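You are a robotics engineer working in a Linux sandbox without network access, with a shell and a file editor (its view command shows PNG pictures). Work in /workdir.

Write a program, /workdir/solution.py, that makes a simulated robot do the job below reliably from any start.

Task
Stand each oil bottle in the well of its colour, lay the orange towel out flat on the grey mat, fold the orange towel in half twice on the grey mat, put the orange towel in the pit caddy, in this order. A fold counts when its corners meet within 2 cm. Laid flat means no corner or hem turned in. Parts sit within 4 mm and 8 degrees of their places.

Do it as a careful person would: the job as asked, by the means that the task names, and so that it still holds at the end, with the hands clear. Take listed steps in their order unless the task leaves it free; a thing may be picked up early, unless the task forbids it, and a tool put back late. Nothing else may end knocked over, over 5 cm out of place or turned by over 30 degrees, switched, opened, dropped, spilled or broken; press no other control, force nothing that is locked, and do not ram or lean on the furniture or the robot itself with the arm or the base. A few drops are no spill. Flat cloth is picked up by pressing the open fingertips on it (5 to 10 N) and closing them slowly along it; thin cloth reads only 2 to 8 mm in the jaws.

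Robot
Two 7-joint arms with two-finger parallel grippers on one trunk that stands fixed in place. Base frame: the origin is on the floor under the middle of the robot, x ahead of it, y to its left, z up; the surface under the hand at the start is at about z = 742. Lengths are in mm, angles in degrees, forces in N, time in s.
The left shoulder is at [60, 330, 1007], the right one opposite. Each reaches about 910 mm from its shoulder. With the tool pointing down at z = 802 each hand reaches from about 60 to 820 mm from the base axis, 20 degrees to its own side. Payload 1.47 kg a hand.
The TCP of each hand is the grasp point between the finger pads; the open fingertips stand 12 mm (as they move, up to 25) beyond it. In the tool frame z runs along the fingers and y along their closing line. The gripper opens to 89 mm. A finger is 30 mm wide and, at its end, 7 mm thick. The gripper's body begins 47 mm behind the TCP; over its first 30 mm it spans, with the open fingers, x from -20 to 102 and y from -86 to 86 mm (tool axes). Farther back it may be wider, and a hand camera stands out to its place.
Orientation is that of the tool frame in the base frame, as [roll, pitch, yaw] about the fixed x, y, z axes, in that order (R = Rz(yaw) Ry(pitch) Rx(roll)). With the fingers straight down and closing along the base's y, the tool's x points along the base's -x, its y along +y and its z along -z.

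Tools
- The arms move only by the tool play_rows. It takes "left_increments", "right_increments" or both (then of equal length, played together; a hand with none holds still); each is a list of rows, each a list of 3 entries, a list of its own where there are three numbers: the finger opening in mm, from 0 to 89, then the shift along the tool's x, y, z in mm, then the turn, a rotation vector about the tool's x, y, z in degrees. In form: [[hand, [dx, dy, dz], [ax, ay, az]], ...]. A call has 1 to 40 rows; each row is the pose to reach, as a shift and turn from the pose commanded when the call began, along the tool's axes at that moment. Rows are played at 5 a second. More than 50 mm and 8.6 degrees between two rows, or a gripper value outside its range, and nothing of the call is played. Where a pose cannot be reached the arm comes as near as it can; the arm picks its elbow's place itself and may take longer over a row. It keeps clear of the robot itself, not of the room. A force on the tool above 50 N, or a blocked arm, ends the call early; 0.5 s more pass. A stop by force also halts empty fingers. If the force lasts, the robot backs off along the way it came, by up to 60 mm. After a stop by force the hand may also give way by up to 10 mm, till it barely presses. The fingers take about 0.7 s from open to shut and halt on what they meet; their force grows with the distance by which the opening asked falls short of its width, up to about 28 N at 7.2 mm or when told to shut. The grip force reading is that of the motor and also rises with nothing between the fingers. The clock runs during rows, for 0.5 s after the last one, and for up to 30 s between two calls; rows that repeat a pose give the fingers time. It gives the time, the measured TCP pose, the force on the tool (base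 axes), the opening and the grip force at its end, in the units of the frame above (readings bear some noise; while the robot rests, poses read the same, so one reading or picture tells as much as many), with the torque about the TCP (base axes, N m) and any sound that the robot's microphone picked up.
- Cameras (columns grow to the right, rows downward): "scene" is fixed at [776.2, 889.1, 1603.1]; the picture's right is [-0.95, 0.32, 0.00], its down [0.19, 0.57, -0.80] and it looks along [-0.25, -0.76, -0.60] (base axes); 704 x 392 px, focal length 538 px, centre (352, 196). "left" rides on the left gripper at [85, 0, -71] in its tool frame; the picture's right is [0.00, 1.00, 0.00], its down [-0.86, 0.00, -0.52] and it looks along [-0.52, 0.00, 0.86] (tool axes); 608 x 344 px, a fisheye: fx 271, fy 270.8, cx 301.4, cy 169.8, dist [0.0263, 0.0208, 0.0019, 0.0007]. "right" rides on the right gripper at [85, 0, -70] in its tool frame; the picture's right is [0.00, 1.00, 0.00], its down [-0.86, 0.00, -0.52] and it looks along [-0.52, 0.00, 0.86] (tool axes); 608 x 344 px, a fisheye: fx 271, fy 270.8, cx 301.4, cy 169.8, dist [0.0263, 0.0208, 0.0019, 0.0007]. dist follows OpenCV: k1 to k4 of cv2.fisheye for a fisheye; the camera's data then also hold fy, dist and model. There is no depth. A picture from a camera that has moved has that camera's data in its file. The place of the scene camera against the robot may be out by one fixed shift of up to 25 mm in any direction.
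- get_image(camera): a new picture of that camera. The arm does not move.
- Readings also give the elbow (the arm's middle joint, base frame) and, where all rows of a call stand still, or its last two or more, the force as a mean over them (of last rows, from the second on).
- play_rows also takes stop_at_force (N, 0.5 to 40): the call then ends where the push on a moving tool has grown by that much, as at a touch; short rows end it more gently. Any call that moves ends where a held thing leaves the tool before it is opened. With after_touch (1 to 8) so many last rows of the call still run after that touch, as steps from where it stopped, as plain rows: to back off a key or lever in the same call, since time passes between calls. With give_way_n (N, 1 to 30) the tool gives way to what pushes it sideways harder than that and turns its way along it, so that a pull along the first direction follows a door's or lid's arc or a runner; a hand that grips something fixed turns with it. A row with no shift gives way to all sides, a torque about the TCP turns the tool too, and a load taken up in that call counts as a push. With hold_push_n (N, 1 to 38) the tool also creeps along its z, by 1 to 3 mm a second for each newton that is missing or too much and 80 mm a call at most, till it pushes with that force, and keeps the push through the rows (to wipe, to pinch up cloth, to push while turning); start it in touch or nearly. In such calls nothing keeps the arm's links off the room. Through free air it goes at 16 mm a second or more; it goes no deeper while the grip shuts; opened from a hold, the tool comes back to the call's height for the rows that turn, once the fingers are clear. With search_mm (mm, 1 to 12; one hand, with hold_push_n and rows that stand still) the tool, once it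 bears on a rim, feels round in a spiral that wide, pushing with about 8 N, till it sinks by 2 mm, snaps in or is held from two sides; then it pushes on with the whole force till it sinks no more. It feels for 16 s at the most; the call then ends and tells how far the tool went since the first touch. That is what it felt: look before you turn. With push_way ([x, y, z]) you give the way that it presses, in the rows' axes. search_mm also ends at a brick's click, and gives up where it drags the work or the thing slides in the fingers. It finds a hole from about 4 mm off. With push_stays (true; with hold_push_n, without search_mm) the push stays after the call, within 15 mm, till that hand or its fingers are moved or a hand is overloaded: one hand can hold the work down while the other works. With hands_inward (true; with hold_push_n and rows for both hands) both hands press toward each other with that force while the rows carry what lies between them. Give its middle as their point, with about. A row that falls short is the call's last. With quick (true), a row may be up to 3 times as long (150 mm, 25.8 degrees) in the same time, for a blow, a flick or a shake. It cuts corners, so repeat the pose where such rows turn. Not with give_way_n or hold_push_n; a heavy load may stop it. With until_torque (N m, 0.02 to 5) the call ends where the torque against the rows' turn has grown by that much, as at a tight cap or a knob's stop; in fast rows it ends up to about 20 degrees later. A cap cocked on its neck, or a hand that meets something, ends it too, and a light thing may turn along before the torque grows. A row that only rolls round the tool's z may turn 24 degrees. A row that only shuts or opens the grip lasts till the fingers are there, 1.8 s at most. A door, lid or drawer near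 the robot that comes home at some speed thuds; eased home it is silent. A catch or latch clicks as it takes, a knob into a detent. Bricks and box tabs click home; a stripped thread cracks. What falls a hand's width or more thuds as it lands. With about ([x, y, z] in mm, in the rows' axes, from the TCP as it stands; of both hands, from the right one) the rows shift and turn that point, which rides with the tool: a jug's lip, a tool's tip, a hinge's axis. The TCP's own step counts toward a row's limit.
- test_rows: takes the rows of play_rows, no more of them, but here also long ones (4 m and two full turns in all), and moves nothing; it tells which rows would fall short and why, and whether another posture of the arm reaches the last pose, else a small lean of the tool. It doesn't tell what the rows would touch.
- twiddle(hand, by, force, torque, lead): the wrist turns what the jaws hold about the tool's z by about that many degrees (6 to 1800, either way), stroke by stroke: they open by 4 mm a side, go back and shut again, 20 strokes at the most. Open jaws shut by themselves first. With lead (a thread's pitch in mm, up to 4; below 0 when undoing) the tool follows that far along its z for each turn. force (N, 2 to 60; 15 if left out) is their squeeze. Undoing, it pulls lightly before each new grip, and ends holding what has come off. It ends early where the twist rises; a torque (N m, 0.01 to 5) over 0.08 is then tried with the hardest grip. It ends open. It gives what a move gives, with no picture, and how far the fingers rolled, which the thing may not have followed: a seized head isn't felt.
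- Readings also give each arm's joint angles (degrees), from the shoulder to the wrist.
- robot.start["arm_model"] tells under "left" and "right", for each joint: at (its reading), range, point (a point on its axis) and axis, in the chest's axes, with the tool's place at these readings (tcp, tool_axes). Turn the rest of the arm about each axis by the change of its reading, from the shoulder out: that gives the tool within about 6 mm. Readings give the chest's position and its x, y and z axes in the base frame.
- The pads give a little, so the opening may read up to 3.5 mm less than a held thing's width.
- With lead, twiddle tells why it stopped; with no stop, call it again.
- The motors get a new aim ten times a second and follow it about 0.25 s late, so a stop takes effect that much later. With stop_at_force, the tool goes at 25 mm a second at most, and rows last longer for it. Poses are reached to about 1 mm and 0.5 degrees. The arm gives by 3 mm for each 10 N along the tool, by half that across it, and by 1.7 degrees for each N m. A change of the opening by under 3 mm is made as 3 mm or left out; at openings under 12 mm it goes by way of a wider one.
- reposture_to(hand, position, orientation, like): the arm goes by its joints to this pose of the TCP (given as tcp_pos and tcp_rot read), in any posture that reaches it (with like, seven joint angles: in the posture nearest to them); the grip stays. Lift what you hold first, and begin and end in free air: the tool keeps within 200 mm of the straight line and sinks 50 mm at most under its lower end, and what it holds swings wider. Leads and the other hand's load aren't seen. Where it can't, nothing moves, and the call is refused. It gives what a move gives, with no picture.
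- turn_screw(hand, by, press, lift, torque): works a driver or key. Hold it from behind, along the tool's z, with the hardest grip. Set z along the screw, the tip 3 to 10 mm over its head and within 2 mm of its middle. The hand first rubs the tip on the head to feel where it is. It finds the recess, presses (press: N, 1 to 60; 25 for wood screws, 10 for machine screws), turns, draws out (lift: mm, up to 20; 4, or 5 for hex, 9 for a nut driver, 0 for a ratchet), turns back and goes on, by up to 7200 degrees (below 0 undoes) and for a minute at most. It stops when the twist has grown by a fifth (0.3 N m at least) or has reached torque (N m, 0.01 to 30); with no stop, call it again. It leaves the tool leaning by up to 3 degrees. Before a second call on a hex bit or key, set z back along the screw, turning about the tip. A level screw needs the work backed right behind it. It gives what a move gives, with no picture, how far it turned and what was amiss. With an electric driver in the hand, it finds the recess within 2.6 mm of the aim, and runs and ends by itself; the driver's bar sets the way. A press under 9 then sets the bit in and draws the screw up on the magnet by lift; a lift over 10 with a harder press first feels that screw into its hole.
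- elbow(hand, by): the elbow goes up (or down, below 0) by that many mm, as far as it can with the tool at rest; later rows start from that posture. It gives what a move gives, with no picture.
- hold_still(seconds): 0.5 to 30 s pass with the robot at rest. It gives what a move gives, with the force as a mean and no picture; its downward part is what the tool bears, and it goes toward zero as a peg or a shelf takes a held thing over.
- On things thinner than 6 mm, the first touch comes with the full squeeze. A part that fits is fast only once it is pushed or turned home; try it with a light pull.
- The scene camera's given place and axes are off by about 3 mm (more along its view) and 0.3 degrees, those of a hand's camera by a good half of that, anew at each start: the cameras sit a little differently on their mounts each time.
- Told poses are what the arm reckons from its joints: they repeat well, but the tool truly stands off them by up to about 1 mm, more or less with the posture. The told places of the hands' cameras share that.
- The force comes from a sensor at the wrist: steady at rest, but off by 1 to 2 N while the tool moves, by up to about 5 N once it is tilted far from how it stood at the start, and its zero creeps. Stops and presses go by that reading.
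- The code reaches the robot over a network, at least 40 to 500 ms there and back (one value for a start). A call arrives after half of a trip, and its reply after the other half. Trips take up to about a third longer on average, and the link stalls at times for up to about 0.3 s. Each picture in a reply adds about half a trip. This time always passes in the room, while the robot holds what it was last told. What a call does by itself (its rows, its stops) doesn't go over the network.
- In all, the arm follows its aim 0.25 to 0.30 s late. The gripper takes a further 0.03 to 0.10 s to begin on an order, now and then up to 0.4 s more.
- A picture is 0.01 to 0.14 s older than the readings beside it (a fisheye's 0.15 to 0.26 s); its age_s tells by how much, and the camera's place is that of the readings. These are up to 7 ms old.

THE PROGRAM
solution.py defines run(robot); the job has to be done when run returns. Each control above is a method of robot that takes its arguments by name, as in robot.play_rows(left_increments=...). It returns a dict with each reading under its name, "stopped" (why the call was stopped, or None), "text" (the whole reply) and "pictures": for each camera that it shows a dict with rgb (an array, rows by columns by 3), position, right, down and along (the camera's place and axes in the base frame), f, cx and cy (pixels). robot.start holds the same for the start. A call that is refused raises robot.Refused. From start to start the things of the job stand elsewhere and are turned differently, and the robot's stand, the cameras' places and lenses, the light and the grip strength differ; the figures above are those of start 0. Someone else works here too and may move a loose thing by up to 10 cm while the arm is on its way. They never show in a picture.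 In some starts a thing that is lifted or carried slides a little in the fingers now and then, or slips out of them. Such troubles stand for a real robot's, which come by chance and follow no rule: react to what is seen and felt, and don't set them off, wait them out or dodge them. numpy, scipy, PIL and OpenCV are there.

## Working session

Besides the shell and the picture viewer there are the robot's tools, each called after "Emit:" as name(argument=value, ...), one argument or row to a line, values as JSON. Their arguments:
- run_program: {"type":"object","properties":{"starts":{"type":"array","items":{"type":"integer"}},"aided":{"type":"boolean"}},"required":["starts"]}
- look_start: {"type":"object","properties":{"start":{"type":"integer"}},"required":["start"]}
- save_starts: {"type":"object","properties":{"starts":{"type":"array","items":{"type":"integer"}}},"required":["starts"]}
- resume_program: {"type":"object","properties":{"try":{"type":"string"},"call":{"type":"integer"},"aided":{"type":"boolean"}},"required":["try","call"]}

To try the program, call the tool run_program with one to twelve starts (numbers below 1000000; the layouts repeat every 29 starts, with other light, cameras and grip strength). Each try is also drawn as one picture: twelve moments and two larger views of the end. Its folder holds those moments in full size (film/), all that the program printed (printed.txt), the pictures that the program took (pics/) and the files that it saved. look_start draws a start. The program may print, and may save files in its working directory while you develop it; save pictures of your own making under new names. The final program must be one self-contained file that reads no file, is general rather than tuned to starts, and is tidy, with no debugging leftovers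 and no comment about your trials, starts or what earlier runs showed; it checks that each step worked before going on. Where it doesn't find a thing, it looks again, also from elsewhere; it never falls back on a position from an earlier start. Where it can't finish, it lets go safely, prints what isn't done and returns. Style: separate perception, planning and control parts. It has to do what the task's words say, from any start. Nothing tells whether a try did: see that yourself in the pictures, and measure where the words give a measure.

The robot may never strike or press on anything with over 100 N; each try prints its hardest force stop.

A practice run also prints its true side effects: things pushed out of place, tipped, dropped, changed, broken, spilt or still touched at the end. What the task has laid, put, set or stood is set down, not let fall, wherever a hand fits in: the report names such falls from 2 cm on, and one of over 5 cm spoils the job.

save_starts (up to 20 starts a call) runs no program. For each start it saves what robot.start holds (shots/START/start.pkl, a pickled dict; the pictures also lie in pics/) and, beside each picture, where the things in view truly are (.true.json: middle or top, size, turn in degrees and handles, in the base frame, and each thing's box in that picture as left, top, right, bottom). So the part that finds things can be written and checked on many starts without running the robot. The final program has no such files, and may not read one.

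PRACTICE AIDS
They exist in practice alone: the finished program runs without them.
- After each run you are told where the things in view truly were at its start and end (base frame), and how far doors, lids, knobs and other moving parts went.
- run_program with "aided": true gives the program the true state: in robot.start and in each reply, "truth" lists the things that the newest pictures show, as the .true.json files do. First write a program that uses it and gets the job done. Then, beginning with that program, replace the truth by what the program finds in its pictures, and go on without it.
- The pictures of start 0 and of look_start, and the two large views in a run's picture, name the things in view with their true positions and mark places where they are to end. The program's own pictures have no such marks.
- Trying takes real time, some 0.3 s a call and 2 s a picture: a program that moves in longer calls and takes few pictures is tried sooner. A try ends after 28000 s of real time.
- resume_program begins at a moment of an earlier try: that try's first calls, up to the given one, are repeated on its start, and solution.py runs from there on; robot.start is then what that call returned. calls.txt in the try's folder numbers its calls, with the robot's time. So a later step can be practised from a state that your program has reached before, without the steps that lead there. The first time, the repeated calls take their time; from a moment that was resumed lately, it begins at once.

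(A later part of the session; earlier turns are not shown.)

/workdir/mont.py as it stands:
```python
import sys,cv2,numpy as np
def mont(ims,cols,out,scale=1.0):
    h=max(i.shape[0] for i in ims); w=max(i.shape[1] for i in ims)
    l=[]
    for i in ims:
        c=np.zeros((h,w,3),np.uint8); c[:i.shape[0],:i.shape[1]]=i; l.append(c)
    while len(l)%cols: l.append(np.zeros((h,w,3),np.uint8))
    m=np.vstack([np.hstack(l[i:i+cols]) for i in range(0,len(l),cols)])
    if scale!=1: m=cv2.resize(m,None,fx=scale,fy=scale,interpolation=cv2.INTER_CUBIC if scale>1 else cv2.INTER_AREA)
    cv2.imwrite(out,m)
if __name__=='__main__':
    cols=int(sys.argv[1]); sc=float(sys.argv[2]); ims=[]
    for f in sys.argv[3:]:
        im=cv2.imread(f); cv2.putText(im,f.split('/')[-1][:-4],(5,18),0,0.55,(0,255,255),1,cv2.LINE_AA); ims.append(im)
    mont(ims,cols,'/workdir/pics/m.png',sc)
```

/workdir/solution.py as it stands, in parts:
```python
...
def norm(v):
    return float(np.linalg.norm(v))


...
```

Emit:
run_program(
  starts=[845949],
)

```text
start 845949: the program ran to its end; ended at 611 s after 316 calls; force stops 0; side effects: none; picture: runs/094_start845949/film.png
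truly, at the start (base frame, mm): pit caddy middle [545.0, -20.0, 761.0], turned -175.0 degrees; green capped oil middle [485.0, 26.0, 792.0], turned -175.0 degrees; yellow capped oil middle [596.0, 37.0, 792.0], turned -175.0 degrees; red capped oil middle [517.0, -21.0, 793.0], turned -175.0 degrees; blue capped oil middle [540.0, 32.0, 792.0], turned -175.0 degrees; purple capped oil middle [573.0, -15.0, 793.0], turned -175.0 degrees; orange towel middle [307.0, 91.0, 760.0], its own corners [[322.0, 84.0, 743.0], [397.0, 156.0, 743.0], [344.0, 165.0, 775.0], [330.0, -63.0, 759.0]], 29% lying open; grey mat top [465.0, -305.0, 741.0], turned 90.0 degrees; pit caddy top [547.0, -40.0, 745.0], turned 5.0 degrees; red tape gun middle [624.0, 252.0, 769.0], turned 10.0 degrees; brown spares carton right bottom flap middle [499.0, 415.0, 744.0], turned to -0.0 degrees (shut 90.0, open 0.0); brown spares carton back bottom flap middle [495.0, 445.0, 751.0], turned to 0.0 degrees (shut 90.0, open 0.0); brown spares carton right wall middle [582.0, 415.0, 744.0], turned to 2.0 degrees (shut 90.0, open 0.0); brown spares carton back wall middle [582.0, 445.0, 751.0], turned to 178.0 degrees (shut 90.0, open 0.0)
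truly, at the end (base frame, mm): pit caddy middle [545.0, -20.0, 761.0], turned -175.0 degrees; green capped oil middle [605.0, 101.0, 792.0], turned -174.0 degrees; yellow capped oil middle [570.0, 97.0, 792.0], turned -175.0 degrees; red capped oil middle [534.0, 94.0, 792.0], turned -174.0 degrees; blue capped oil middle [499.0, 91.0, 792.0], turned -175.0 degrees; purple capped oil middle [464.0, 87.0, 792.0], turned -174.0 degrees; orange towel middle [557.0, -37.0, 759.0], its own corners [[626.0, -119.0, 756.0], [625.0, -119.0, 750.0], [621.0, -108.0, 749.0], [609.0, -121.0, 773.0]], 26% lying open; grey mat top [465.0, -305.0, 741.0], turned 90.0 degrees; pit caddy top [547.0, -40.0, 745.0], turned 5.0 degrees; brown spares carton back bottom flap middle [495.0, 445.0, 751.0], turned to 0.0 degrees (shut 90.0, open 0.0); brown spares carton right bottom flap middle [499.0, 415.0, 744.0], turned to -0.0 degrees (shut 90.0, open 0.0); brown spares carton back wall middle [582.0, 445.0, 751.0], turned to 178.0 degrees (shut 90.0, open 0.0); brown spares carton right wall middle [582.0, 415.0, 744.0], turned to 2.0 degrees (shut 90.0, open 0.0); brown spares carton back top flap middle [668.0, 445.0, 751.0], turned to 0.0 degrees (shut 90.0, open 0.0); red tape gun middle [624.0, 252.0, 769.0], turned 10.0 degrees; folded club t-shirt middle [345.0, -655.0, 771.0], turned -89.0 degrees
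truly, parts that move: brown spares carton right bottom flap turns from 90 (shut) to 0 (open) degrees: -0 at the start, -0 to -0 on the way, -0 at the end; brown spares carton back bottom flap turns from 90 (shut) to 0 (open) degrees: 0 at the start, 0 to 0 on the way, 0 at the end; brown spares carton right wall turns from 90 (shut) to 0 (open) degrees: 2 at the start, 2 to 2 on the way, 2 at the end; brown spares carton back wall turns from 90 (shut) to 0 (open) degrees: 178 at the start, 178 to 178 on the way, 178 at the end; brown spares carton back top flap turns from 90 (shut) to 0 (open) degrees: 0 at the start, 0 to 0 on the way, 0 at the end; brown spares carton right top flap turns from 90 (shut) to 0 (open) degrees: -0 at the start, -0 to -0 on the way, -0 at the end; brown spares carton front bottom flap turns from 90 (shut) to 0 (open) degrees: 0 at the start, 0 to 0 on the way, 0 at the end; brown spares carton left wall turns from 90 (shut) to 0 (open) degrees: 2 at the start, 2 to 2 on the way, 2 at the end
```

```bash
cd /workdir && python3 - <<'E'
import numpy as np,glob,cv2
from mont import mont
B={272379:((742,153),-91,[(629,227),(628,192),(628,156),(627,121),(627,85)]),
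946264:((686,209),-179,[(756,324),(720,324),(686,324),(650,323),(615,323)]),
782572:((524,37),-166,[(566,165),(531,157),(497,148),(462,139),(428,131)]),
453512:((575,100),179,[(647,213),(612,214),(578,214),(541,216),(507,216)]),
733489:((678,102),78,[(775,11),(782,46),(790,80),(797,115),(804,149)]),
501729:((676,47),-89,[(560,115),(561,80),(561,44),(562,8),(564,-28)]),
664816:((588,262),-90,[(473,334),(474,298),(474,262),(473,226),(473,192)]),
365036:((679,99),-176,[(742,218),(707,216),(672,214),(636,211),(600,209)]),
233503:((633,50),178,[(708,163),(673,164),(638,165),(602,166),(566,167)]),
845949:((545,-20),-175,[(605,101),(570,97),(534,94),(499,91),(464,87)])}
ims=[]
for s,(c,a,b) in B.items():
    a=np.radians(a); u=np.array([np.cos(a),np.sin(a)]); v=np.array([-u[1],u[0]])
    w=[np.array(c)-114.3*v+(k-2)*35.5*u for k in range(5)]
    print(s,'worst bottle off its well: %.1f mm'%np.linalg.norm(np.array(b)-w,axis=1).max())
    im=cv2.imread(sorted(glob.glob(f'runs/09[34]_start{s}/film/*.png'))[-1]); cv2.putText(im,str(s),(5,25),0,0.8,(0,255,255),2); ims.append(im)
mont(ims,4,'pics/a.png',0.68)
E
cat runs/094_start845949/printed.txt; cmp solution.py runs/094_start845949/solution.py && echo same
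```

```text
272379 worst bottle off its well: 1.5 mm
946264 worst bottle off its well: 2.2 mm
782572 worst bottle off its well: 0.8 mm
453512 worst bottle off its well: 1.2 mm
733489 worst bottle off its well: 2.5 mm
501729 worst bottle off its well: 2.3 mm
664816 worst bottle off its well: 1.2 mm
365036 worst bottle off its well: 1.4 mm
233503 worst bottle off its well: 1.3 mm
845949 worst bottle off its well: 1.2 mm
same
```

View /workdir/pics/a.png

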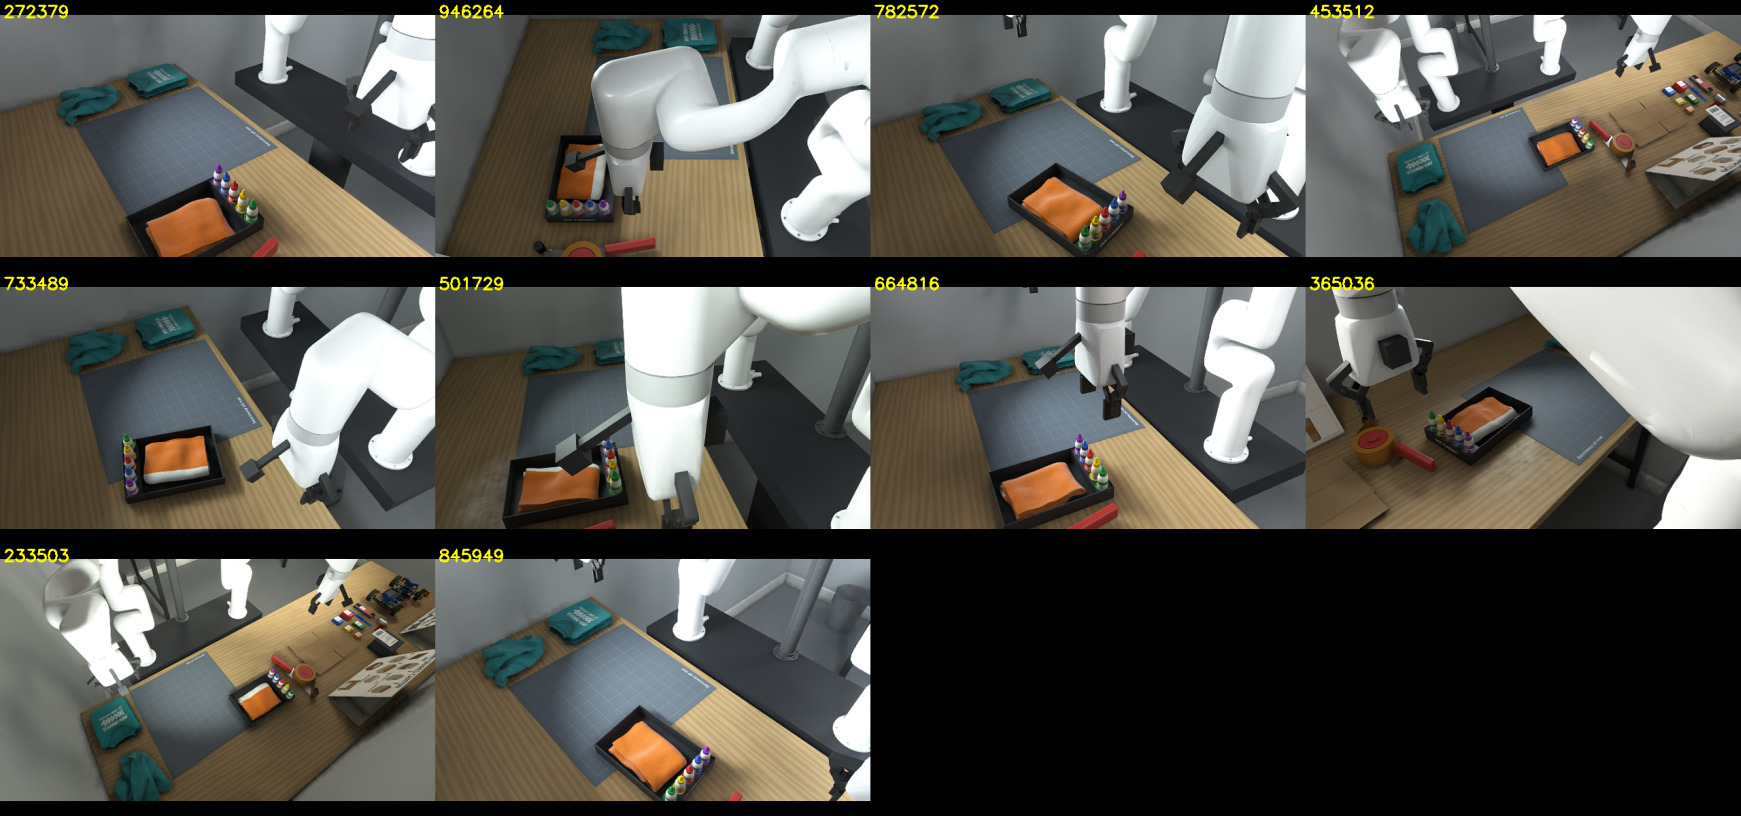

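View /workdir/runs/094_start845949/film.png

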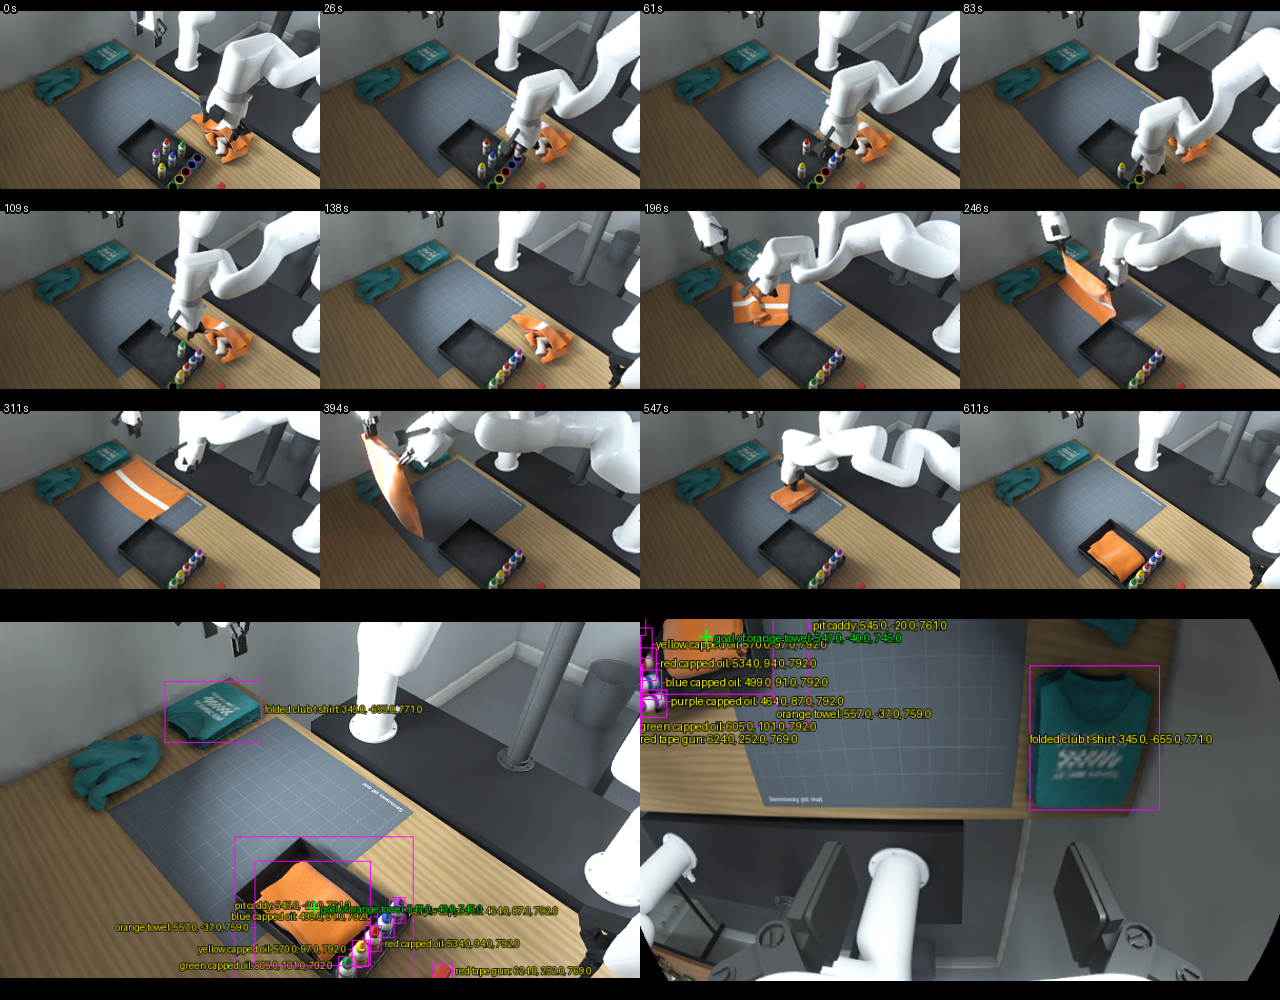

